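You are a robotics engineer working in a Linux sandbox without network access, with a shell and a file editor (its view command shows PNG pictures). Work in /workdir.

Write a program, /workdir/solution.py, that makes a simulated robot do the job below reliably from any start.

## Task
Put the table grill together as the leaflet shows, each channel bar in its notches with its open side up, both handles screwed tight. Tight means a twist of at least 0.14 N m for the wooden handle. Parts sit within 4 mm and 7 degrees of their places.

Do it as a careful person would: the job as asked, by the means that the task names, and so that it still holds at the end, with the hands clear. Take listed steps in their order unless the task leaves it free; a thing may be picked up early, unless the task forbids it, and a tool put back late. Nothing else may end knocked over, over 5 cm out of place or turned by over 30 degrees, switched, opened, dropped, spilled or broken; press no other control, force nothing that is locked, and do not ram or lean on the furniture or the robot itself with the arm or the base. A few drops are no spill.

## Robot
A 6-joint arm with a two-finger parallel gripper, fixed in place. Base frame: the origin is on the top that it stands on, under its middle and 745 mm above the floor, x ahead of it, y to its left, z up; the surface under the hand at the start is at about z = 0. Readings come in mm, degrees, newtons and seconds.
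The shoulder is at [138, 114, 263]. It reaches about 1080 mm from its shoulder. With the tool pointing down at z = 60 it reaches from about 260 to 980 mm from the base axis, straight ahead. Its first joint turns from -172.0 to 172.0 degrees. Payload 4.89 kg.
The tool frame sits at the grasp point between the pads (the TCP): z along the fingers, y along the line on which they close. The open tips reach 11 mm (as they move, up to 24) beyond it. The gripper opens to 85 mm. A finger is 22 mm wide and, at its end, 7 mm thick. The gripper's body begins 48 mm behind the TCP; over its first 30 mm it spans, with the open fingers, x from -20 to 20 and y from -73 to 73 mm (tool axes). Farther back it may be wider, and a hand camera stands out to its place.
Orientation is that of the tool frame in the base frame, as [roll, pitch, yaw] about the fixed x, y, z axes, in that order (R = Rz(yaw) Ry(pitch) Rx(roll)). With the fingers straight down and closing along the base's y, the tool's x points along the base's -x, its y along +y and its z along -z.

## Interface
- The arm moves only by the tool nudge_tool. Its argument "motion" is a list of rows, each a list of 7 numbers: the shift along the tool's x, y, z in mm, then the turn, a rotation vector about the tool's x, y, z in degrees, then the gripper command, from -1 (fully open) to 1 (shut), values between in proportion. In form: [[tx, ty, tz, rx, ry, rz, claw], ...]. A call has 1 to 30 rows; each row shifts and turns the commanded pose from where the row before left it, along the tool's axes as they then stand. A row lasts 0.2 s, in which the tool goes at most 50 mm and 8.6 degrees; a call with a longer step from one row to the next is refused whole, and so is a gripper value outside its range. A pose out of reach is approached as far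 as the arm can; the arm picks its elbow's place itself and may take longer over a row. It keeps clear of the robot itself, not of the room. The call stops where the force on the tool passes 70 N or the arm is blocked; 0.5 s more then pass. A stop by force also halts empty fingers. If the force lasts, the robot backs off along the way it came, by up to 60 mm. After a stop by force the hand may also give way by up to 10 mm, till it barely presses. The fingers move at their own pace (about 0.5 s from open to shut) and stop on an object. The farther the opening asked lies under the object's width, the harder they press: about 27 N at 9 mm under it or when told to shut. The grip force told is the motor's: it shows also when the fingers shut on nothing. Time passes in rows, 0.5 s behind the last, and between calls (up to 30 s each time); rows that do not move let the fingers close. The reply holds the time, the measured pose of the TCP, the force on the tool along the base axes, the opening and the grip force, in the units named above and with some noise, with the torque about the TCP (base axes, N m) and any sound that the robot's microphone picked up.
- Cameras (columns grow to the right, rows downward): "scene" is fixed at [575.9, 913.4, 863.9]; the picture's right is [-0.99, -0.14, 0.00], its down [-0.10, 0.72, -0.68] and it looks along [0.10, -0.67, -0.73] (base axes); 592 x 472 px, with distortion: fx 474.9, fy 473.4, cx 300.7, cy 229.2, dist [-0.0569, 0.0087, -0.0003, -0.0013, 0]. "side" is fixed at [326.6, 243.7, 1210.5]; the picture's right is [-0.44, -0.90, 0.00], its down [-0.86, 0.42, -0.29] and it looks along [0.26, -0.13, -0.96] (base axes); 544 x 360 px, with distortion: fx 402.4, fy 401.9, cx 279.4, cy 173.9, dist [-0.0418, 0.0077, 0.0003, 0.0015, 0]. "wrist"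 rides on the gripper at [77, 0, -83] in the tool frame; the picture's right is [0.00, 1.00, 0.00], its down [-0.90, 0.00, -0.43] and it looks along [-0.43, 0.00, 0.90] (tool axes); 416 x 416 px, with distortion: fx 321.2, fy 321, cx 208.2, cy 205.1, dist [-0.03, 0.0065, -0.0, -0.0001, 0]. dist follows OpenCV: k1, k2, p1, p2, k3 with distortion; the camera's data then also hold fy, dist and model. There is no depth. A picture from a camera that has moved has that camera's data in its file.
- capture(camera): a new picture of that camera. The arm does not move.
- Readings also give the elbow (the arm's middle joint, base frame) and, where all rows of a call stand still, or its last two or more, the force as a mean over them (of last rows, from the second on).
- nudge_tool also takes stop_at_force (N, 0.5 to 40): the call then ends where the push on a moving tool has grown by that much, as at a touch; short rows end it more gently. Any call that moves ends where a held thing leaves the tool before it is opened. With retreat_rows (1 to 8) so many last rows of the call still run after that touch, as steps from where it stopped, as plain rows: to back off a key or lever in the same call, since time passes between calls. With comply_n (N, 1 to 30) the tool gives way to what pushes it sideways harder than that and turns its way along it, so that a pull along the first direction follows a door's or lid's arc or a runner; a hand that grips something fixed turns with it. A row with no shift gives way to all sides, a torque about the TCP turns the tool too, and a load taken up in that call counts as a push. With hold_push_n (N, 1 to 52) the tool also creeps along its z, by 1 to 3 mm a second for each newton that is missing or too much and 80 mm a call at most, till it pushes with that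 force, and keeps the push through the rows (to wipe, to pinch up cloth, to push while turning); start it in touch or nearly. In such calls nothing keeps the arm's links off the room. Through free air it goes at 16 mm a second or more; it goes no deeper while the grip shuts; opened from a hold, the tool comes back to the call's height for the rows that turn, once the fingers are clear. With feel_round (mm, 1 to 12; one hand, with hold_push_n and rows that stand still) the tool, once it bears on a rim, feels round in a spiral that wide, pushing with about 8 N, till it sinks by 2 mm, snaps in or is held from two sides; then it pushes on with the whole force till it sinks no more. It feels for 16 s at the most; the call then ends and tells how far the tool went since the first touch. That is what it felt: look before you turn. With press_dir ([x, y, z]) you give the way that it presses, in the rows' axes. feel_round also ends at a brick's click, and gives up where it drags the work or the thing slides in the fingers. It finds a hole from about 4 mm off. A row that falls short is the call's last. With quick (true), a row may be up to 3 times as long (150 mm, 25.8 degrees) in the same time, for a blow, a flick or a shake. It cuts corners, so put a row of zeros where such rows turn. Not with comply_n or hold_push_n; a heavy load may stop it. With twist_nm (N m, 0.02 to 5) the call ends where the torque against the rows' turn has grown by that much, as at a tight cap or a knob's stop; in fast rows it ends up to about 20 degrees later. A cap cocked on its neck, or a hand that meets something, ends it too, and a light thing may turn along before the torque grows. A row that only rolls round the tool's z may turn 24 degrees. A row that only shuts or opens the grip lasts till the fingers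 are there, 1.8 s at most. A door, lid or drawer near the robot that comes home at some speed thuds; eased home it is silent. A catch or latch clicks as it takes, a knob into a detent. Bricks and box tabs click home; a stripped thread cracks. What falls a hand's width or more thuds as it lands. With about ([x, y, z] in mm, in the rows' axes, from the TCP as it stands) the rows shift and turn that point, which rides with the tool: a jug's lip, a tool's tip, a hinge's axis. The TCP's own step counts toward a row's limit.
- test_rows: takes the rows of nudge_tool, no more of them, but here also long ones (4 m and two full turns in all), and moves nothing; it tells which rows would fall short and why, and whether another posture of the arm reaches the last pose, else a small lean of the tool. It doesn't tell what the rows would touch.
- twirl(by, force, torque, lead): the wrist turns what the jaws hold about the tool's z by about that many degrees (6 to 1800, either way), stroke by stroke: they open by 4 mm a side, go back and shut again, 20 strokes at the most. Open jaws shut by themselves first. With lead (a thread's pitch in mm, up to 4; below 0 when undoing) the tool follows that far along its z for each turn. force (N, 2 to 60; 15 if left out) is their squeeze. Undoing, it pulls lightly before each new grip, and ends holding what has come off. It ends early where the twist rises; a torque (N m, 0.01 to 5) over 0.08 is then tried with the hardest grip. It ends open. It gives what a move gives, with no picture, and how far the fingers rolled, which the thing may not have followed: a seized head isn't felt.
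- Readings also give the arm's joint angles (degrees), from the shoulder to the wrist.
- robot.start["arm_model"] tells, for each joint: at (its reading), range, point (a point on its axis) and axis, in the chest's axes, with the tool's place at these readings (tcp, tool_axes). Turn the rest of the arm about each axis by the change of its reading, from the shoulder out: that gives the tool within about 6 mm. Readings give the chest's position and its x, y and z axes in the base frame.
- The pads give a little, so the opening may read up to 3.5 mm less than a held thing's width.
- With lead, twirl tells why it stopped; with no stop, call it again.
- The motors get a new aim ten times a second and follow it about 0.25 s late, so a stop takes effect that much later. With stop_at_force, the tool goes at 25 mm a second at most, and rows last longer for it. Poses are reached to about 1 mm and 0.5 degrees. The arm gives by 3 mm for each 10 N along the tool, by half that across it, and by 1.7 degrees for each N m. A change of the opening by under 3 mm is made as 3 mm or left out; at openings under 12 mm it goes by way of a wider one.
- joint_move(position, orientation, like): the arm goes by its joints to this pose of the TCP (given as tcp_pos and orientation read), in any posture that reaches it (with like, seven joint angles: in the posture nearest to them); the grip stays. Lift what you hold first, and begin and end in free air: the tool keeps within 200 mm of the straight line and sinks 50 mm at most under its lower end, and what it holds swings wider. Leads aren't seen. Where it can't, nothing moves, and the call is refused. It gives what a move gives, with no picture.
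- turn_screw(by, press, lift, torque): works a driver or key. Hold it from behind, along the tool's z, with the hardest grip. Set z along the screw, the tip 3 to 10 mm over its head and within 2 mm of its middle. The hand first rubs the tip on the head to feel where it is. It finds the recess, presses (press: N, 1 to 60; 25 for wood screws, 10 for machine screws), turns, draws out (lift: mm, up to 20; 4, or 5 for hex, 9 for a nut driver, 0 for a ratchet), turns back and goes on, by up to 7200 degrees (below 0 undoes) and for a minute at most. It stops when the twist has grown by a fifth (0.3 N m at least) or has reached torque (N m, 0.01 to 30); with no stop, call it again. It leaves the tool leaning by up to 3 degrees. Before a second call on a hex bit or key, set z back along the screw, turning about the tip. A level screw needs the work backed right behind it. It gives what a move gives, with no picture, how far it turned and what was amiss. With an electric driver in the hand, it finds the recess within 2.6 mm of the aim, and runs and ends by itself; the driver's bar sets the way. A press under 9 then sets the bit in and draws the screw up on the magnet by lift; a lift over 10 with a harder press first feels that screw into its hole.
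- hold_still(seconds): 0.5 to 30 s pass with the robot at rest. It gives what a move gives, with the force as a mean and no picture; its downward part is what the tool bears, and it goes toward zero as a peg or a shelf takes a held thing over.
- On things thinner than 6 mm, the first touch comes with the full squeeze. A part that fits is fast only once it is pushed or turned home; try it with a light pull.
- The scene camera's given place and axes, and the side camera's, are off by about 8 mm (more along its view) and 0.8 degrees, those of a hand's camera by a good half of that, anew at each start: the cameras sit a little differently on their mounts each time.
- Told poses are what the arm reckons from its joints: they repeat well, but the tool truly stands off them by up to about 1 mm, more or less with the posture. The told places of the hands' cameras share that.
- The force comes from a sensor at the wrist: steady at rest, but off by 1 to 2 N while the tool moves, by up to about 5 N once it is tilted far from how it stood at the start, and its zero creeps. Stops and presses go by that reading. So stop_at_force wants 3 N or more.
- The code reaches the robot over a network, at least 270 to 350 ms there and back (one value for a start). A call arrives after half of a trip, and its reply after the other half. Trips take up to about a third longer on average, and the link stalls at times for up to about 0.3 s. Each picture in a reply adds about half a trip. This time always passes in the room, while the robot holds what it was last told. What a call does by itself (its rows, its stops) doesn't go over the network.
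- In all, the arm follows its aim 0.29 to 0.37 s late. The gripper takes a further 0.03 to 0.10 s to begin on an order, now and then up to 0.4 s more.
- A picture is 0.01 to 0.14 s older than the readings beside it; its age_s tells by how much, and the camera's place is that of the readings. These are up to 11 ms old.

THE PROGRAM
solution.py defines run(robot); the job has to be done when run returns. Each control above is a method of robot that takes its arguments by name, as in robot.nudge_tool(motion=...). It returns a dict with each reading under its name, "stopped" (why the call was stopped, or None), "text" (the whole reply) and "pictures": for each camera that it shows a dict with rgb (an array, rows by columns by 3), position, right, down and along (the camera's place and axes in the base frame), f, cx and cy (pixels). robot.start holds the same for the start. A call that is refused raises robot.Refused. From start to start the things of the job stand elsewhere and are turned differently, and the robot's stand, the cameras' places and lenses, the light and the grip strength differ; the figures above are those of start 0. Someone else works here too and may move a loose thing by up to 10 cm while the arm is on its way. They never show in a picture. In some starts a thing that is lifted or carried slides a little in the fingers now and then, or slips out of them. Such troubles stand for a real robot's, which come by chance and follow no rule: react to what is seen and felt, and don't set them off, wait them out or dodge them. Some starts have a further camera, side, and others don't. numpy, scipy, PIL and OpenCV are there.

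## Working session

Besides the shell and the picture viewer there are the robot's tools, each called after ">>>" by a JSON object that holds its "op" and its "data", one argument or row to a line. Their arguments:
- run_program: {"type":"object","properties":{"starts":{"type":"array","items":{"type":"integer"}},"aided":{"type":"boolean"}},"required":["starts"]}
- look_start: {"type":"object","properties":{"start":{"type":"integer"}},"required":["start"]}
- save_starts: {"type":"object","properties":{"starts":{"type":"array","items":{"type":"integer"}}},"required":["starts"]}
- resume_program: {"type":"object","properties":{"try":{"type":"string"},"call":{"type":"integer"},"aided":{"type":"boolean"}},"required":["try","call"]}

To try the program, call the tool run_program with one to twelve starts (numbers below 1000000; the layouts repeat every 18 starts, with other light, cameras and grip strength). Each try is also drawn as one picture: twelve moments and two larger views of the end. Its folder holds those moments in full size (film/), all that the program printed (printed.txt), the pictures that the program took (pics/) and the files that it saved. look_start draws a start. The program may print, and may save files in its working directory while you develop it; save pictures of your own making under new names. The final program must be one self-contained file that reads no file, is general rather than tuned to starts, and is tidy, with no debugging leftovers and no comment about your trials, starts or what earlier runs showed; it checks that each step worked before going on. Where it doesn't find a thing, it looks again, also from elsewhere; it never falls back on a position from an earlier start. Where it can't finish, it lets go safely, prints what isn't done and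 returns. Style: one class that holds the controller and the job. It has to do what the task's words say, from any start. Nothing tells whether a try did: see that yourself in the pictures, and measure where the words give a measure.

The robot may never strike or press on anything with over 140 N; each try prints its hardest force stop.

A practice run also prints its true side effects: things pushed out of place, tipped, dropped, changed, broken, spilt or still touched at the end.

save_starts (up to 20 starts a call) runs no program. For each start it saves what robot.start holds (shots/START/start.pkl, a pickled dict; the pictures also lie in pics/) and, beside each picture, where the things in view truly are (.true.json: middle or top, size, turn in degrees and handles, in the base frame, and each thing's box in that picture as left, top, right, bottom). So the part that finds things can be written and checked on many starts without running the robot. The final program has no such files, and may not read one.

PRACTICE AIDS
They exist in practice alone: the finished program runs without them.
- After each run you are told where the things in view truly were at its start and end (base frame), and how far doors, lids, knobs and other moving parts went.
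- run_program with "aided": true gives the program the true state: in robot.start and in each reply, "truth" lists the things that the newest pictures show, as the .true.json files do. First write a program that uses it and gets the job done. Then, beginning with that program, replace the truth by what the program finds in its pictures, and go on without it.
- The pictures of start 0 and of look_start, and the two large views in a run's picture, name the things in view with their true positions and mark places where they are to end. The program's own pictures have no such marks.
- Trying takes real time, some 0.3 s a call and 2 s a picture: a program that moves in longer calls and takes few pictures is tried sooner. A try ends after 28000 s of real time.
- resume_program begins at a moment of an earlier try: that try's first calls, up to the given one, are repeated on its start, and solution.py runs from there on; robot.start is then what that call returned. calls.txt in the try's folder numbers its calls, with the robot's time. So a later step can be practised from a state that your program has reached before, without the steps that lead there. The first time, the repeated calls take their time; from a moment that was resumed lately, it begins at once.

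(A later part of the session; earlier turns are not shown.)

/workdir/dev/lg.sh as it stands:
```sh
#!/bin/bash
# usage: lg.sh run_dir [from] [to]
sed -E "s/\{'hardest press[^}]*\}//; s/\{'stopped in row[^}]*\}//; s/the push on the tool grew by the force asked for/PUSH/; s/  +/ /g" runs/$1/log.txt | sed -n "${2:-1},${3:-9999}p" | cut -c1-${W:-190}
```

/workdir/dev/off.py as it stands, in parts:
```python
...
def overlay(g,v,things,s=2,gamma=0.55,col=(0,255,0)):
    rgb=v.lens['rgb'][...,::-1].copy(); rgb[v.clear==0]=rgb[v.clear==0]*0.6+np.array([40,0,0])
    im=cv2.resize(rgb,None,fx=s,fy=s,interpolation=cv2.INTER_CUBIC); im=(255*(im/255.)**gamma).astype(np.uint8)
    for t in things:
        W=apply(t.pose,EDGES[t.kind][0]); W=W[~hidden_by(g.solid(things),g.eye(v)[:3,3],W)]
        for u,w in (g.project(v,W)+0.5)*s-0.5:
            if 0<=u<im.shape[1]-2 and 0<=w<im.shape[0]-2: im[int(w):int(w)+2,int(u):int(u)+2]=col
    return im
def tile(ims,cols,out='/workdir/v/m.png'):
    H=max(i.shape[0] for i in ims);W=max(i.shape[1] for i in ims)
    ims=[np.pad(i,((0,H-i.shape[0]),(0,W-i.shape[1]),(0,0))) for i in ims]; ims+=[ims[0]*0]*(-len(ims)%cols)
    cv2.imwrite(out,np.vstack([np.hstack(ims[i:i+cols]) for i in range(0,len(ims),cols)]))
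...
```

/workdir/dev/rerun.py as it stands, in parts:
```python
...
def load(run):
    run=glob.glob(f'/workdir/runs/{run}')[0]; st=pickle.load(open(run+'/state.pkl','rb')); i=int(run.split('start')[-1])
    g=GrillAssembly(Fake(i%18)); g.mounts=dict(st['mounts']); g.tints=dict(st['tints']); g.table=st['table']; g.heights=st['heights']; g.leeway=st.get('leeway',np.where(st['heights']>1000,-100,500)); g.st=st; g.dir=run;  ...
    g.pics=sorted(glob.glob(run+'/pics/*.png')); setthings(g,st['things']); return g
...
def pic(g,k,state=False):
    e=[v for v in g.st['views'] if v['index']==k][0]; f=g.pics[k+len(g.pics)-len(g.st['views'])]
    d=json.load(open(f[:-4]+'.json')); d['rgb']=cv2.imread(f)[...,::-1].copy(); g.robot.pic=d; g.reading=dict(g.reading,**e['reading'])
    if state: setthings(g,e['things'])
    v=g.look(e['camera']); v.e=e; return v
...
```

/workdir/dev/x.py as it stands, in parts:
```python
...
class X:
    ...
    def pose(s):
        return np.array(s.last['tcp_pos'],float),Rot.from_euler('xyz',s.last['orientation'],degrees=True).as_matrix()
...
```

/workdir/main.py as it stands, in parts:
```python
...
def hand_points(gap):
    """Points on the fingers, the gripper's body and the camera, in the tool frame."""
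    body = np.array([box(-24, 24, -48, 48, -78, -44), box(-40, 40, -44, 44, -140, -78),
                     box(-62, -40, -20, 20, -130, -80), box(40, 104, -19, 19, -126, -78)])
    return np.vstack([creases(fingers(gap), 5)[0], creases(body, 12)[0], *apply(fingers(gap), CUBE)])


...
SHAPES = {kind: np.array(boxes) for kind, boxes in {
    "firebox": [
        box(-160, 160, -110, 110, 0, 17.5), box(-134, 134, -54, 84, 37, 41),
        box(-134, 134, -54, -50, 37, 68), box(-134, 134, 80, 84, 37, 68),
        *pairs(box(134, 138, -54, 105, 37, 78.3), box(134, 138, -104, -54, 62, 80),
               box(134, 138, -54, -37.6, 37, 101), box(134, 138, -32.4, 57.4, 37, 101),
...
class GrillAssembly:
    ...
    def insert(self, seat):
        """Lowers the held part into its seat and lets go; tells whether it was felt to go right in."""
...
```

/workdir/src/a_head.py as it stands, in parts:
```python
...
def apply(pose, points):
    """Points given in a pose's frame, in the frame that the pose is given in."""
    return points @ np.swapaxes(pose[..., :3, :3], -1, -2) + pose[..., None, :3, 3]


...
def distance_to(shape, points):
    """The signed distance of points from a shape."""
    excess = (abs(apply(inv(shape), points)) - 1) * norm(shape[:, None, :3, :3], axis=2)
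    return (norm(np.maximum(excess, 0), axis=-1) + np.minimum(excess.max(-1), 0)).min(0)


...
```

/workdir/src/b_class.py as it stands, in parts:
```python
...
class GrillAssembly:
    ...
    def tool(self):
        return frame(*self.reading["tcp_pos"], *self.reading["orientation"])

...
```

View /workdir/v/m.png

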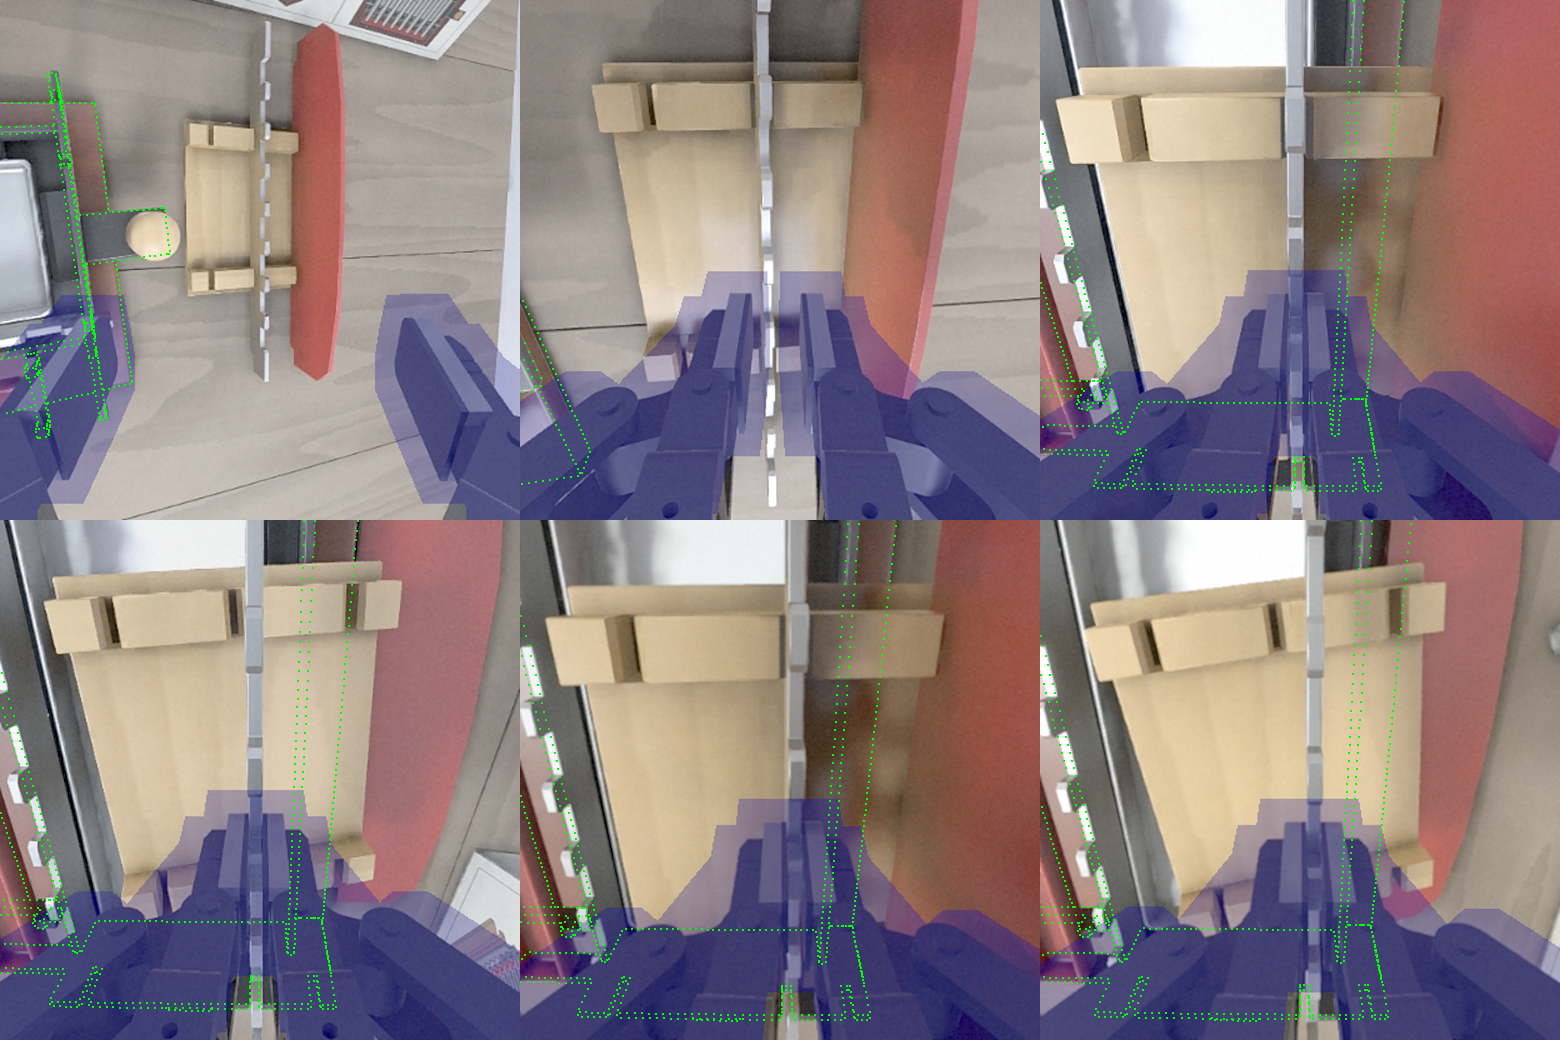

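```bash
cd /workdir; for r in runs/017_start[01239] runs/018_start{4,5,7,8,10,11,12}; do echo $r; grep -E "plan rail|held rail" $r/log.txt | sed -E 's/  +/ /g; s/q \[.*//; s/fb ERR.*//' | head -4 | cut -c1-110 | paste - - ; done
```

```text
runs/017_start0
[196 361s p47] plan rail 2 cost 0.6 x 0 z 38 tilt 0 mis [6. 0. 0.] open 16 	[207 385s p49] held rail ERR [0.5 0.8 0.1] 0.4 tilt 2 
[225 415s p52] plan rail 2 cost 0.0 x 0 z 38 tilt 0 mis [0. 0. 0.] open 16 	[235 437s p54] held rail ERR [-0.1 0. -0.6] 0.5 tilt 0 
runs/017_start1
[110 206s p27] plan rail 2 cost 0.6 x 0 z 38 tilt 0 mis [6. 0. 0.] open 16 	[121 230s p29] held rail ERR [ 1. -0.2 0.3] 0.4 tilt 8 
[138 256s p32] plan rail 2 cost 0.0 x 0 z 38 tilt 0 mis [0. 0. 0.] open 16 	[148 279s p34] held rail ERR [-0.3 0.5 -0.2] 0.0 tilt 0 
runs/017_start2
[110 214s p27] plan rail 2 cost 0.6 x 0 z 38 tilt 0 mis [6. 0. 0.] open 16 	[121 238s p29] held rail ERR [ 0.5 -0.6 0.2] 0.4 tilt 9 
[138 264s p32] plan rail 2 cost 0.0 x 0 z 38 tilt 0 mis [0. 0. 0.] open 16 	[148 288s p34] held rail ERR [ 0.9 -0.2 0.1] 0.4 tilt 0 
runs/017_start3
[111 214s p27] plan rail 2 cost 0.6 x 0 z 38 tilt 0 mis [6. 0. 0.] open 16 	[122 240s p29] held rail ERR [0.6 0.4 0.1] 0.4 tilt 5 
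[139 267s p32] plan rail 2 cost 0.0 x 0 z 38 tilt 0 mis [0. 0. 0.] open 16 	[149 291s p34] held rail ERR [ 0.2 0.2 -0.1] 0.4 tilt 0 
runs/017_start9
[111 221s p27] plan rail 2 cost 0.6 x 0 z 38 tilt 0 mis [6. 0. 0.] open 16 	[122 246s p29] held rail ERR [ 0.4 0. -0.2] 0.4 tilt 2 
[139 273s p32] plan rail 2 cost 0.0 x 0 z 38 tilt 0 mis [0. 0. 0.] open 16 	[149 296s p34] held rail ERR [ 0.5 -0.4 -0.3] 0.1 tilt 0 
runs/018_start4
[248 653s p43] plan rail 2 cost 0.6 x 0 z 38 tilt 0 mis [6. 0. 0.] open 16 	[259 678s p45] held rail ERR [-0.2 0.3 -0.2] -0.1 tilt 7 
[278 705s p48] plan rail 2 cost 0.1 x -4 z 40 tilt 10 mis [-3. -0. -0.5] open 16 	[289 731s p50] held rail ERR [ 0.5 0.3 -0.4] 0.3 tilt 1 
runs/018_start5
[213 586s p41] plan rail 2 cost 0.6 x -32 z 38 tilt 0 mis [0. 0. 0.] open 16 	[224 613s p43] held rail ERR [-0.9 0.4 -0.2] -0.3 tilt 0 
[241 640s p46] plan rail 2 cost 0.6 x 0 z 38 tilt 0 mis [-6. 0. 0.] open 16 	[252 664s p48] held rail ERR [0. 0. 0.4] 0.2 tilt 1 
runs/018_start7
[331 763s p60] plan rail 2 cost 0.0 x 0 z 38 tilt 0 mis [0. 0. 0.] open 16 	[341 786s p62] held rail ERR [ 0.4 -0.1 0.3] -0.2 tilt 0 
[358 812s p65] plan rail 2 cost 0.6 x 0 z 38 tilt 0 mis [-6. 0. 0.] open 16 	[369 840s p67] held rail ERR [-0.1 -0.2 -0.1] 0.2 tilt 1 
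runs/018_start8
[299 743s p62] plan rail 2 cost 1.2 x -32 z 38 tilt 0 mis [6. 0. 0.] open 16 	[310 771s p64] held rail ERR [ 2.6 0.8 12.1] -0.1 tilt 19 
[325 802s p66] plan rail 2 cost 0.0 x 0 z 38 tilt 0 mis [0. 0. 0.] open 16 	[335 824s p68] held rail ERR [20.6 0.3 9.1] -0.3 tilt 4 
runs/018_start10
[318 798s p63] plan rail 2 cost 0.6 x 0 z 38 tilt 0 mis [6. 0. 0.] open 16 	[329 823s p65] held rail ERR [0.6 0.7 2.1] 0.1 tilt 0 
[348 850s p68] plan rail 2 cost 0.0 x -4 z 40 tilt 10 mis [-0. -0. -0.] open 16 	[359 876s p70] held rail ERR [-0.1 -0.3 0.1] 0.0 tilt 1 
runs/018_start11
[220 583s p41] plan rail 2 cost 0.6 x -4 z 40 tilt 10 mis [5.9 0. 1. ] open 16 	[231 607s p43] held rail ERR [ 1. -0.1 -0.4] -0.3 tilt 2 
[248 633s p46] plan rail 2 cost 0.6 x -32 z 38 tilt 0 mis [0. 0. 0.] open 16 	[259 657s p48] held rail ERR [ 0. -0.3 -0.4] -0.2 tilt 0 
runs/018_start12
[261 697s p46] plan rail 2 cost 0.6 x 0 z 38 tilt 0 mis [6. 0. 0.] open 16 	[272 722s p48] held rail ERR [ 0. -0.7 0.5] -0.2 tilt 7 
[289 750s p51] plan rail 2 cost 0.0 x 0 z 38 tilt 0 mis [0. 0. 0.] open 16 	[300 774s p53] held rail ERR [ 0.4 -0.9 -0.1] 0.2 tilt 0 
```

```bash
cd /workdir; python3 dev/ins.py 018_start8 | cut -c1-260;  python3 dev/ins.py 018_start10 | cut -c1-200 | tail -16; python3 dev/ins.py 018_start12 | cut -c1-200 | tail -20
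```

```text
== 018_start8
p-1 TAKE_ST
p16 upright -> is_there False -> pick False
p18 upright low [-0.6, 0.2, -0.2]
p20 upright | held [-0.6, 0.1, 0.2] 47.6 t0 fb [0.4, 0.2] low [0.4, -0.1, 3.9]
p25 upright low [0.2, 0.3, 0.2]
p27 upright | held [0.1, -0.5, -0.3] -6.2 t0 fb [0.7, 0.3] low [0.6, -0.4, 3.9]
p32 pan !! advance ('it slipped out of the fingers')
p34 TAKE_ST
p50 pan | held [3.8, 0.1, 1.4] 0.1 t21 fb [0.3, -0.2] fit 1.3,0.4,-1.0 low [0.4, 0.4, 2.0] | held [-0.1, 0.5, 2.4] -0.2 t0 fb [0.3, -0.2] fit 0.4,-3.5,-0.4 FR:sank low [-2.4, -0.0, 1.7]
p56 gutter | held [-1.7, -0.0, 0.3] -0.3 t0 fb [0.8, -0.4] fit -0.0,0.0,-1.2 FR:sank low [-2.6, 0.2, 0.0]
p61 rail | held [2.6, 0.8, 12.1] -0.1 t19 fb [0.4, 0.1] fit 2.5,-0.2,1.0 FR:sank low [-6.6, -3.4, -2.1] -> is_seated False
p66 rail | held [20.6, 0.3, 9.1] -0.3 t4 fb [0.8, 0.8] fit 2.1,-0.2,0.2 FR:sank low [1.2, -2.7, -0.4] -> is_seated False
p70 rail | held [23.3, -1.2, 8.2] 0.5 t7 fb [0.3, 0.5] fit 0.5,-1.0,-0.5 FR:sank low [0.6, -2.6, 0.4] -> is_seated False
p74 rail | held [25.8, -0.4, 7.1] 0.4 t7 fb [0.3, 0.5] fit -1.0,-0.6,-0.3 FR:sank low [1.5, -3.1, -0.2] -> is_seated False
p78 rail | held [29.9, -0.6, 6.8] 0.4 t7 fb [0.2, 0.8] fit -0.7,-0.6,0.1 FR:sank low [-1.7, -1.6, 0.8] -> is_seated False
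p82 rail | held [34.7, 0.1, 6.3] 0.5 t7 fb [0.2, 0.7] fit 3.5,-0.8,0.7 FR:sank low [-0.8, -3.0, 0.1]
p86 rail | held [-1.5, -0.5, 0.2] -0.4 t0 fb [0.3, 0.6] fit 2.2,-0.2,0.2 low [-0.8, -0.6, -0.2]
p91 shield | held [-1.0, 0.1, -0.2] 0.0 t0 fb [0.6, 1.1] fit 0.2,0.5,-0.6 FR:sank low [-4.3, -1.2, -0.3]
p96 bar | held [-0.8, -0.5, -0.6] 0.1 t3 fb [0.3, 1.0] fit 1.3,0.7,-0.1 low [-0.2, 0.6, 4.2] -> insert False -> is_seated False
p101 bar | held [0.2, -1.2, 0.7] -0.7 t8 fb [0.3, 0.7] fit 0.5,0.1,0.4 low [0.7, 0.3, 4.1] -> insert False
p105 bar | held [-1.7, 0.7, 1.8] -0.7 t5 fb [-0.2, 0.8] fit 1.9,-0.1,0.2 low [0.1, 0.2, 1.0]
p110 bar | held [-0.4, -0.0, -0.2] 0.3 t3 fb [0.2, 0.9] fit -0.4,1.4,0.5 low [-0.0, -0.4, 0.5]
p115 bar | held [-0.4, 0.1, -0.2] 0.1 t3 fb [0.5, 0.3] fit 0.5,0.3,0.1 low [-0.7, 0.0, -0.6]
p120 bar !! advance ('it slipped out of the fingers')
p122 TAKE_ST
p138 bar | held [-4.1, -0.2, -6.0] -0.3 t9 fb [-4.3, -36.9] fit 7.2,-0.1,0.0 low [-1.0, 0.3, 24.5] | held [-3.0, -0.4, -15.5] 0.3 t21 fb [-4.3, -36.9] fit 0.7,0.1,-0.0 low [-0.8, -0.3, 24.4] | held [-2.5, -0.3, -15.5] -0.2 t21 fb [-4.3, -36.9] fit 0.4,0.3,0.1 
p144 TAKE_ST !! take_stock ('the firebox could not be measured')
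p162 TAKE_ST
p179 bar !! advance ('it slipped out of the fingers')
p181 TAKE_ST
p197 bar -> is_there False -> pick False
p199 bar -> is_there False -> pick False
p201 bar -> is_there False -> pick False
p203 bar -> is_there False -> pick False
p47 upright | held [-1.1, -0.2, 0.0] -4.4 t1 fb [-0.7, -0.6] low [-0.3, 0.2, 3.8]
p52 pan | held [4.1, 0.1, 0.8] 0.0 t21 fb [0.5, 0.2] fit -0.0,-0.3,0.5 low [0.4, -0.3, 1.2]
p57 gutter | held [-0.7, -0.3, 0.7] 0.3 t1 fb [0.2, 0.3] fit -0.0,0.4,0.9 low [0.0, 0.5, 0.8]
p62 rail | held [0.6, 0.7, 2.1] 0.1 t0 fb [0.6, 0.3] fit 0.7,-0.3,0.5 low [-0.6, 0.1, 1.7]
p67 rail | held [-0.1, -0.3, 0.1] 0.0 t1 fb [0.7, 0.1] fit 0.8,0.1,0.4 low [-0.4, -0.1, 0.5]
p72 shield | held [0.2, 0.1, 0.1] 0.1 t0 fb [0.4, 0.3] fit 0.0,-0.3,-0.0 low [-0.2, 0.1, 0.2]
p77 bar | held [0.4, 0.4, -0.5] -0.1 t3 fb [0.8, 0.5] fit -0.1,0.9,0.1 low [-0.4, -0.5, -0.2]
p82 bar | held [-0.2, -0.7, 0.2] -0.1 t3 fb [0.9, 0.7] fit 1.1,1.4,-0.3 low [0.1, -0.3, 4.9] -> insert False
p87 bar low [0.7, -0.6, 0.6]
p89 bar low [0.3, -0.1, -0.0]
p91 bar low [-0.3, 0.2, 0.4]
p93 bar low [0.6, -0.3, 0.1]
p95 bar low [-0.6, 0.5, -0.1]
p97 bar low [0.3, -0.1, 0.2]
p99 bar low [0.1, 0.1, -0.1]
p101 bar low [0.3, -0.3, 0.2]
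p40 gutter | held [0.6, -1.2, -0.4] 0.4 t0 fb [-0.1, -0.5] fit -0.0,-3.6,1.3 low [-0.1, 0.0, 0.3]
p45 rail | held [0.0, -0.7, 0.5] -0.2 t7 fb [-0.2, 0.2] fit -1.6,-0.3,-1.0 low [-0.4, -0.1, -0.2]
p50 rail | held [0.4, -0.9, -0.1] 0.2 t0 fb [-0.3, 0.1] fit 0.0,0.1,0.2 low [-0.4, -0.1, 0.1]
p55 shield | held [0.1, 0.7, 0.0] -0.2 t1 fb [-0.3, 0.3] fit -0.0,-0.2,0.1 low [0.3, 0.1, -0.1]
p60 bar | held [-0.8, 0.4, 2.0] 0.4 t3 fb [-0.1, 0.7] fit 0.4,-0.4,-0.4 low [-0.3, 0.5, 1.8]
p65 bar | held [-0.0, 0.0, 0.4] -0.5 t3 fb [-0.4, -0.4] fit 0.2,-1.8,1.2 low [-0.5, 0.5, 0.2]
p70 bar | held [-0.7, 0.6, 0.4] -0.5 t3 fb [-0.2, 0.6] fit 0.2,0.1,0.0 low [0.4, 0.5, 0.5]
p75 bar !! advance ('it slipped out of the fingers')
p77 TAKE_ST
p93 bar -> is_there False -> pick False
p95 bar !! advance ('it slipped out of the fingers')
p97 TAKE_ST
p115 bar !! advance ('it slipped out of the fingers')
p117 TAKE_ST
p133 bar | held [-0.3, 0.7, -0.2] -0.1 t3 fb [-0.6, 0.2] fit 0.1,0.1,-0.5 low [-0.1, 0.0, 0.4]
p138 bar | held [3.7, 0.2, 2.6] -0.4 t176 fb [-0.1, -0.2] fit -2.6,0.9,-1.3 low [0.3, 0.1, 2.7] -> insert False -> is_seated False
p143 bar | held [-0.4, 0.5, -2.2] -0.2 t177 fb [0.0, -0.1] fit 0.3,-0.0,0.3 low [-0.0, -0.5, -2.3]
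p147 bar | held [-0.6, 0.2, 0.9] 0.3 t3 fb [0.1, -0.4] fit -0.1,-0.2,0.1 low [-0.5, -0.4, 0.8]
p152 bar | held [-0.1, -0.3, -0.4] 0.3 t3 fb [0.1, -0.4] fit -1.4,1.3,0.5 low [0.3, 0.2, 0.0]
p157 bar | held [0.4, 0.0, -0.2] 0.3 t3 fb [0.1, 0.5] fit -0.1,1.0,-0.9 low [-0.6, -0.1, 0.8]
```

```bash
cd /workdir; for r in runs/018*; do grep -B5 -A0 "!! \(pick\|insert\|put_down\|screw_on\).*slipped" $r/log.txt | grep -E "plan|shut|nudge|!!" | sed -E "s/  +/ /g; s/q \[.*//; s/^/${r##*_} /; s/RuntimeError.*//" | cut -c1-210; done
```

```text
start10 [113 251s p23] plan upright 12 cost 0.0 x 0 z 44 tilt 0 mis [ 0. 0. -0.] open 50 
start10 [120 266s p24] shut 28.1 36.8 [0.3, 0.0, 0.2]
start10 [121 269s p24] nudge_tool ['stop_at_force=10'] row 12: the held thing left the tool [460.7, 40.4, 85.9] F [0.7, -0.2, -0.9] [0.02, 0.1, -0.01] gap 0.0 
start10 [121 269s p24] !! pick 
start12 [428 1018s p76] plan bar 2 cost 0.0 x 0 z 33 tilt 0 mis [0. 0. 0.] open 32 
start12 [433 1031s p77] shut 16.8 33.9 [-0.6, -0.1, 0.6]
start12 [434 1035s p77] nudge_tool ['stop_at_force=10'] row 12: the held thing left the tool [867.8, -251.1, 78.2] F [0.0, 0.2, -0.9] [0.0, -0.01, -0.01] gap 0.0 
start12 [434 1035s p77] !! pick 
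start12 [499 1138s p96] plan bar 2 cost 0.2 x 16 z 35 tilt 10 mis [-0. -0. -0.] open 32 
start12 [504 1151s p97] shut 16.8 33.9 [-0.5, 0.3, -0.7]
start12 [506 1156s p97] nudge_tool [] row 6: the held thing left the tool [853.9, -241.5, 201.5] F [-0.4, 0.4, -0.9] [-0.04, -0.05, -0.02] gap 0.0 
start12 [506 1156s p97] !! insert 
start12 [566 1256s p116] plan bar 2 cost 0.0 x 0 z 33 tilt 0 mis [0. 0. 0.] open 32 
start12 [571 1268s p117] shut 17.1 33.7 [0.0, 0.1, 0.2]
start12 [573 1274s p117] nudge_tool [] row 6: the held thing left the tool [843.9, -342.6, 203.0] F [-0.1, -0.2, -1.4] [0.04, -0.03, -0.01] gap 0.0 {'heard': 'thud'} ['heard: thud']
start12 [573 1274s p117] !! insert 
start8 [167 492s p33] plan pan 2 cost 0.0 x -4 z 51 tilt 10 mis [-0. -0. -0.] open 26 
start8 [172 507s p34] shut 6.1 31.4 [-0.5, -0.1, -0.2]
start8 [173 509s p34] nudge_tool ['stop_at_force=10'] row 8: the held thing left the tool [251.2, -210.7, 79.1] F [-0.6, 0.1, -0.5] [-0.02, -0.08, -0.02] gap 0.0 
start8 [173 509s p34] !! pick 
start8 [654 1445s p121] plan bar 2 cost 0.0 x 0 z 33 tilt 0 mis [ 0. -0. -0.] open 32 
start8 [659 1459s p122] shut 16.9 31.6 [-0.2, 0.0, 0.0]
start8 [661 1465s p122] nudge_tool [] row 7: the held thing left the tool [908.4, 244.8, 214.1] F [0.1, 0.7, 0.1] [-0.12, 0.03, -0.01] gap 0.0 {'heard': 'thud'} ['heard: thud']
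start8 [661 1465s p122] !! insert 
start8 [886 1838s p180] plan bar 2 cost 0.2 x -20 z 33 tilt 0 mis [0. 0. 0.] open 32 
start8 [892 1858s p181] shut 16.9 31.6 [-0.5, 0.0, 1.2]
start8 [894 1864s p181] nudge_tool [] row 7: the held thing left the tool [897.1, 225.7, 214.9] F [-0.7, -0.4, -0.2] [0.02, -0.07, 0.0] gap 0.0 {'heard': 'thud'} ['heard: thud']
start8 [894 1864s p181] !! insert 
```

```bash
cd /workdir; python3 - <<'E'
import pickle,numpy as np
for run,ks in (('018_start12',(77,78,93,94,95,96,97,98,115,116,117,118,133,138,139)),('018_start8',(121,122,123,137,138,139,180,181,182,198,199))):
    st=pickle.load(open(f'runs/{run}/state.pkl','rb')); prev={}
    for v in st['views']:
        tr=v['truth']; tr=tr['things'] if isinstance(tr,dict) else tr
        odd=[(t['name'][:9],t['centre'],t['yaw'],t['tilt']) for t in tr if 'bar' in t['name'] and t['tilt']>4]
        if v['index'] in ks: print(run,v['index'],odd)
E
```

```text
018_start12 77 []
018_start12 78 []
018_start12 93 []
018_start12 94 []
018_start12 95 []
018_start12 96 []
018_start12 97 []
018_start12 98 []
018_start12 115 []
018_start12 116 []
018_start12 117 []
018_start12 118 [('channel b', [848.0, -384.0, 8.0], 94.0, 180)]
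018_start12 133 [('channel b', [848.0, -384.0, 8.0], 94.0, 180)]
018_start12 138 [('channel b', [848.0, -384.0, 8.0], 94.0, 180)]
018_start12 139 [('channel b', [848.0, -384.0, 8.0], 94.0, 180)]
018_start8 121 [('channel b', [676.0, 168.0, 107.0], 46.0, 8), ('channel b', [632.0, 122.0, 102.0], -134.0, 9), ('channel b', [653.0, 146.0, 105.0], 46.0, 8), ('channel b', [610.0, 100.0, 101.0], 45.0, 6)]
018_start8 122 [('channel b', [676.0, 168.0, 107.0], 46.0, 8), ('channel b', [632.0, 122.0, 102.0], -134.0, 9), ('channel b', [653.0, 146.0, 105.0], 46.0, 8), ('channel b', [610.0, 100.0, 101.0], 45.0, 6)]
018_start8 123 [('channel b', [676.0, 168.0, 107.0], 46.0, 8), ('channel b', [632.0, 122.0, 102.0], -134.0, 9), ('channel b', [653.0, 146.0, 105.0], 46.0, 8), ('channel b', [610.0, 100.0, 101.0], 45.0, 6)]
018_start8 137 [('channel b', [676.0, 168.0, 107.0], 46.0, 8), ('channel b', [632.0, 122.0, 102.0], -134.0, 9), ('channel b', [653.0, 146.0, 105.0], 46.0, 8), ('channel b', [610.0, 100.0, 101.0], 45.0, 6)]
018_start8 138 [('channel b', [676.0, 168.0, 107.0], 46.0, 8), ('channel b', [632.0, 122.0, 102.0], -134.0, 9), ('channel b', [653.0, 146.0, 105.0], 46.0, 8), ('channel b', [610.0, 100.0, 101.0], 45.0, 6)]
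018_start8 139 [('channel b', [676.0, 168.0, 107.0], 46.0, 8), ('channel b', [632.0, 122.0, 102.0], -134.0, 9), ('channel b', [653.0, 146.0, 105.0], 46.0, 8), ('channel b', [610.0, 100.0, 101.0], 45.0, 6)]
018_start8 180 [('channel b', [676.0, 168.0, 107.0], 46.0, 8), ('channel b', [632.0, 122.0, 102.0], -134.0, 9), ('channel b', [653.0, 146.0, 105.0], 46.0, 8), ('channel b', [610.0, 101.0, 101.0], 45.0, 6)]
018_start8 181 [('channel b', [676.0, 168.0, 107.0], 46.0, 8), ('channel b', [632.0, 122.0, 102.0], -134.0, 9), ('channel b', [653.0, 146.0, 105.0], 46.0, 8), ('channel b', [610.0, 101.0, 101.0], 45.0, 6)]
018_start8 182 [('channel b', [676.0, 168.0, 107.0], 46.0, 8), ('channel b', [632.0, 122.0, 102.0], -134.0, 9), ('channel b', [653.0, 146.0, 105.0], 46.0, 8), ('channel b', [610.0, 101.0, 101.0], 45.0, 6)]
018_start8 198 [('channel b', [676.0, 168.0, 107.0], 46.0, 8), ('channel b', [632.0, 122.0, 102.0], -134.0, 9), ('channel b', [653.0, 146.0, 105.0], 46.0, 8), ('channel b', [610.0, 101.0, 101.0], 45.0, 6)]
018_start8 199 [('channel b', [676.0, 168.0, 107.0], 46.0, 8), ('channel b', [632.0, 122.0, 102.0], -134.0, 9), ('channel b', [653.0, 146.0, 105.0], 46.0, 8), ('channel b', [610.0, 101.0, 101.0], 45.0, 6)]
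```

```bash
cd /workdir; n=$(grep -n "met something" runs/018_start6/log.txt | head -1 | cut -d: -f1); W=170 dev/lg.sh 018_start6 $((n-7)) $((n)); grep -E "plan handle|PUSH" runs/018_start6/log.txt | sed -E 's/  +/ /g' | tail -8 | cut -c1-170; echo; n=$(grep -n "twirl" runs/018_start13/log.txt | sed -n 3p | cut -d: -f1); W=190 dev/lg.sh 018_start13 $((n-20)) $((n+2))
```

```text
[115 292s p25] -> advance False
[115 292s p25] ADVANCE upright
[115 292s p25] FIND handle[ 753.4 -376.5 0. ]
[119 298s p26] locate handle [0.89] ERR [3.8 0.3 0. ] 95.7 tilt 91
[123 298s p26] plan handle 240 cost 0.0 x -17 z 28 tilt 45 mis [0. 0. 0.] open 48 q [-45. 77. 27. 61. 73. 18.] [ -40. 35. 117. 119. 57. -140.] 0.2s
[123 298s p26] PICK handle[ 703.4 -342.5 0. ]
[129 313s p27] nudge_tool ['stop_at_force=6'] row 3: PUSH [710.0, -358.9, 77.5] F [2.7, -1.7, -3.3] [0.35, 0.39, 0.26] gap 48.0 
[129 313s p27] !! pick RuntimeError('the fingers met something')
[316 606s p80] plan handle 240 cost 0.0 x -17 z 28 tilt 45 mis [0. 0. 0.] open 48 q [-45. 77. 26. 61. 73. 18.] [ -40. 35. 117. 119. 57. -140.] 0.1s
[321 618s p81] nudge_tool ['stop_at_force=6'] row 3: PUSH [710.2, -359.1, 76.8] F [2.5, -1.6, -3.3] [0.4, 0.38, 0.23] gap 48.4 
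[377 700s p98] plan handle 240 cost 0.0 x -17 z 28 tilt 45 mis [0. 0. 0.] open 48 q [-45. 78. 25. 60. 73. 18.] [ -40. 35. 117. 119. 57. -140.] 0.1s
[382 710s p99] nudge_tool ['stop_at_force=6'] row 4: PUSH [711.4, -361.3, 74.6] F [2.4, -2.2, -3.9] [0.42, 0.45, 0.25] gap 48.4 
[440 796s p116] plan handle 240 cost 0.0 x -17 z 28 tilt 45 mis [0. 0. 0.] open 48 q [-45. 78. 25. 61. 73. 18.] [ -40. 35. 117. 119. 57. -140.] 0.1s
[446 810s p117] nudge_tool ['stop_at_force=6'] row 3: PUSH [710.9, -359.9, 75.8] F [2.5, -1.4, -3.2] [0.35, 0.38, 0.22] gap 48.4 
[504 897s p134] plan handle 240 cost 0.0 x -17 z 28 tilt 45 mis [0. 0. 0.] open 48 q [-45. 78. 25. 61. 73. 18.] [ -40. 35. 117. 119. 57. -140.] 0.1s
[510 911s p135] nudge_tool ['stop_at_force=6'] row 3: PUSH [711.0, -359.6, 76.1] F [2.8, -1.0, -3.4] [0.33, 0.43, 0.27] gap 48.4 

[103 291s p23] ADVANCE upright
[103 291s p23] FIND handle[ 485. -100. 0.]
[106 296s p24] locate handle [0.97] ERR [ 1. -0.2 0. ] -1.7 tilt 91
[108 296s p24] plan handle 240 cost 0.0 x -17 z 28 tilt 45 mis [0. 0. 0.] open 48 q [ -7. 45. 137. 198. 133. -112.] [ -46. 29. 128. 121. 61. -146.] 0.1s
[108 296s p24] PICK handle[486. -99. 0.]
[115 318s p25] shut 27.5 22.9 [-0.5, 0.5, 0.2]
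[116 321s p25] PUT_DOWN
[122 338s p25] nudge_tool ['stop_at_force=4'] row 13: PUSH [460.6, -54.0, 42.8] F [0.8, 0.2, 2.7] [-0.18, 0.06, 0.1] gap 27.5 
[122 338s p25] lowered handle [ 0.6 0.7 -0.4 0.1 0.3 -0.2]
[124 342s p25] -> advance False
[124 342s p25] ADVANCE upright
[124 342s p25] FIND upright[460. -40. 0.]
[130 352s p26] locate upright [0.96] ERR [0. 0. 0.] -90.0 tilt 0
[132 352s p26] plan upright 12 cost 0.0 x 0 z 44 tilt 0 mis [ 0. 0. -0.] open 50 q [-25. 22. 140. 162. 90. 35.] [ -44. 37. 93. 130. 90. -105.] 0.0s
[132 352s p26] PICK upright[461. -39. 0.]
[139 370s p27] shut 27.5 23.1 [-0.5, -0.1, 0.4]
[144 382s p28] fit firebox 1 q=0.45 moved [-1.4 1.5 -0.2 0. 0. 0.7] ERR [-0.7 1.5 -0.7] 0.9 tilt 0
[144 382s p28] held upright ERR [-0.5 0. -0.3] -0.8 tilt 1 fb ERR [ 0.8 -0. -0.5] 0.2 tilt 0
[147 390s p28] nudge_tool ['stop_at_force=4'] row 9: PUSH [621.8, -362.7, 114.4] F [0.0, -0.6, -1.4] [0.03, -0.1, 0.02] gap 27.5 
[147 390s p28] lowered upright [ 0.8 0.3 4.1 -0.2 -0.3 -0. ]
[148 431s p28] twirl [] [621.9, -362.9, 117.0] F [-0.3, 0.2, 1.3] [-0.03, -0.05, -0.01] gap 41.1 {'fingers rolled': 720.0, 'strokes': 5} 
[149 479s p28] twirl [] the twist at the wrist rose to the torque asked for [622.3, -362.4, 116.1] F [-0.6, 0.3, 0.1] [-0.03, -0.11, 0.0] gap 41.1 {'fingers rolled': 570.0, 'strokes': 5} 
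[151 484s p28] -> screw_on False
```

```bash
cd /workdir/dev; cat > /tmp/v1.py <<'E'
import sys; sys.path.insert(0,'/workdir/dev')
from rerun import *
ims=[]
for run,k in (('018_start6',24),('018_start6',25),('018_start13',25),('018_start13',26)):
    g=load(run); v=pic(g,k,True); g.mounts=dict(v.e['mounts'])
    th=[t for t in g.things if t.kind in('handle','upright')]
    ims.append(overlay(g,v,th,s=1))
for s in (5,7):
    ims.append(cv2.imread(f'/workdir/shots/{s}/pics/000_scene.png'))
a=np.hstack(ims[:4]); b=np.hstack(ims[4:]); tile([a,b],1)
E
python3 /tmp/v1.py
```

```text
(no output)
```

View /workdir/v/m.png

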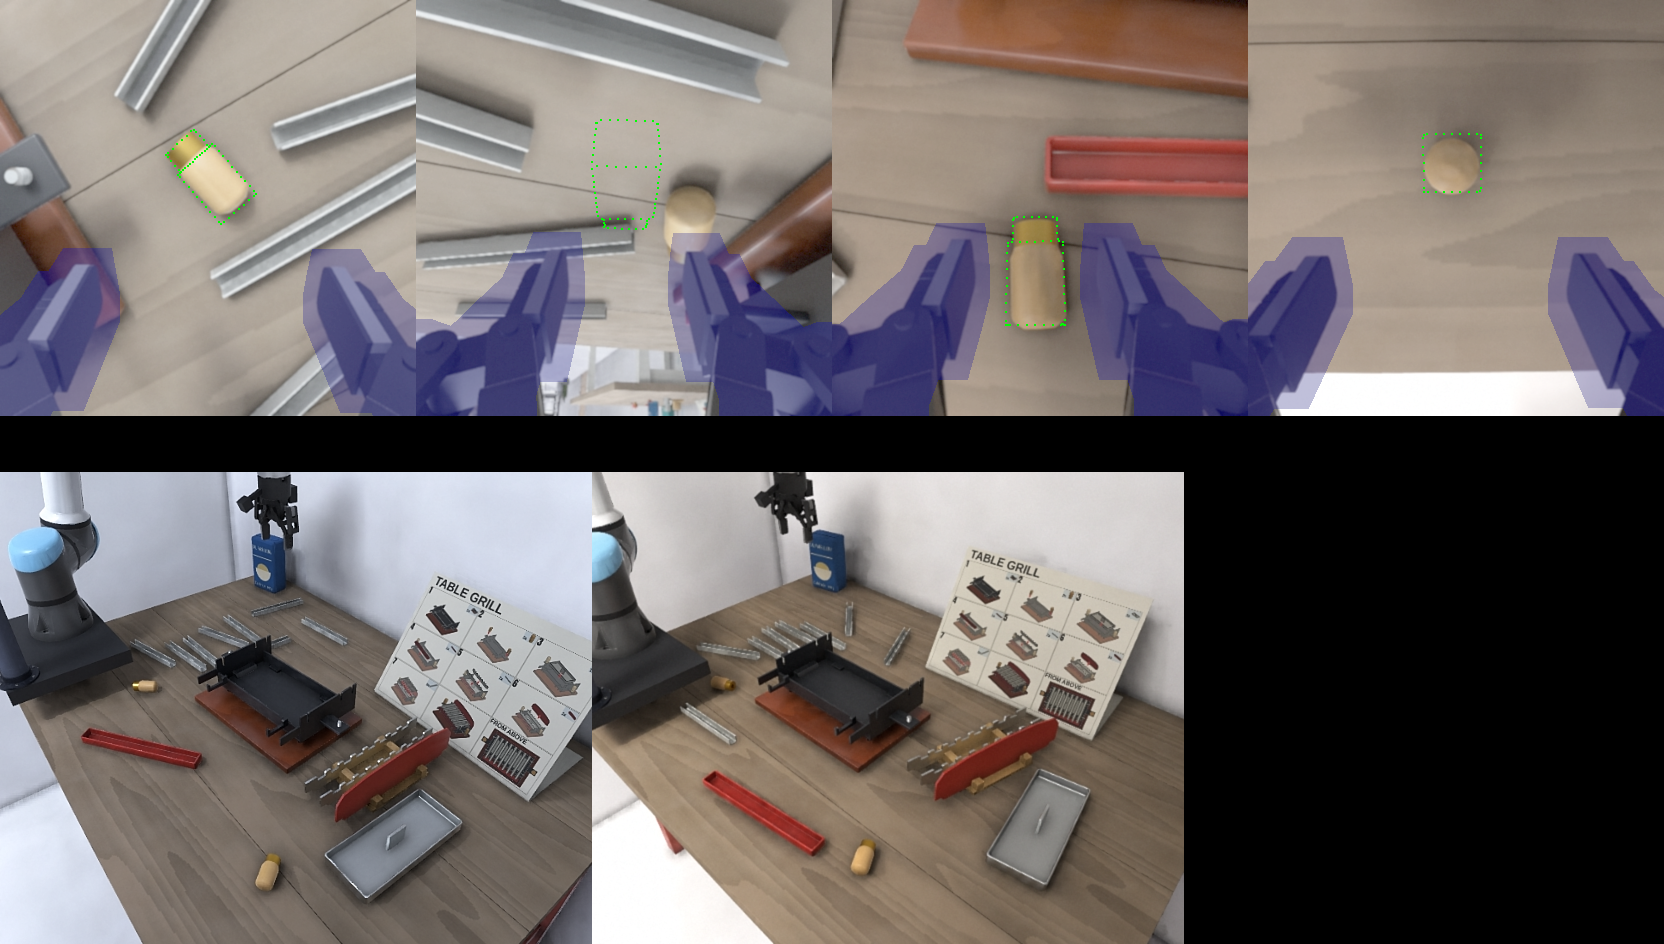

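```bash
cd /workdir/dev; cat > /tmp/v1.py <<'E'
import sys; sys.path.insert(0,'/workdir/dev')
from rerun import *
ims=[]
g=load('018_start6')
for k in (26,27):
    v=pic(g,k,True); g.mounts=dict(v.e['mounts'])
    ims.append(overlay(g,v,[t for t in g.things if t.kind in('handle','upright','firebox')],s=1.25))
T=g.tool(); print(T); 
P=apply(T,hand_points(48))
for t in g.things:
    d=distance_to(t.pose@SHAPES[t.kind],P)
    if d.min()<40: print(t.kind,d.min(),hand_points(48)[d.argmin()],apply(inv(t.pose),P[[d.argmin()]]))
print(glob.glob(g.dir+'/film/*'))
for f in sorted(glob.glob(g.dir+'/film/*'))[-1:]: ims.append(cv2.imread(f))
tile(ims,3)
E
python3 /tmp/v1.py; cat /workdir/runs/018_start6/calls.txt | sed -n '125,131p'
```

```text
[[  -0.25    0.94   -0.25  709.6 ]
 [   0.66    0.35    0.66 -358.4 ]
 [   0.71    0.     -0.71   78.9 ]
 [   0.      0.      0.      1.  ]]
firebox 2.1018854529062594 [  4.4  -24.    21.07] [[-183.92   29.67   66.99]]
handle 29.757381248430857 [-11.   -24.    21.07] [[-9.92 23.73 56.12]]
['/workdir/runs/018_start6/film/03_100s.png', '/workdir/runs/018_start6/film/10_867s.png', '/workdir/runs/018_start6/film/06_292s.png', '/workdir/runs/018_start6/film/11_916s.png', '/workdir/runs/018_start6/film/05_180s.png', '/workdir/runs/018_start6/film/02_70s.png', '/workdir/runs/018_start6/film/09_622s.png', '/workdir/runs/018_start6/film/07_405s.png', '/workdir/runs/018_start6/film/00_0s.png', '/workdir/runs/018_start6/film/08_500s.png', '/workdir/runs/018_start6/film/01_20s.png', '/workdir/runs/018_start6/film/04_125s.png']
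125 303.3 s nudge_tool
126 308.9 s nudge_tool
127 310.9 s nudge_tool
128 311.1 s capture
129 312.8 s nudge_tool
130 314.1 s nudge_tool
131 317.5 s nudge_tool
```

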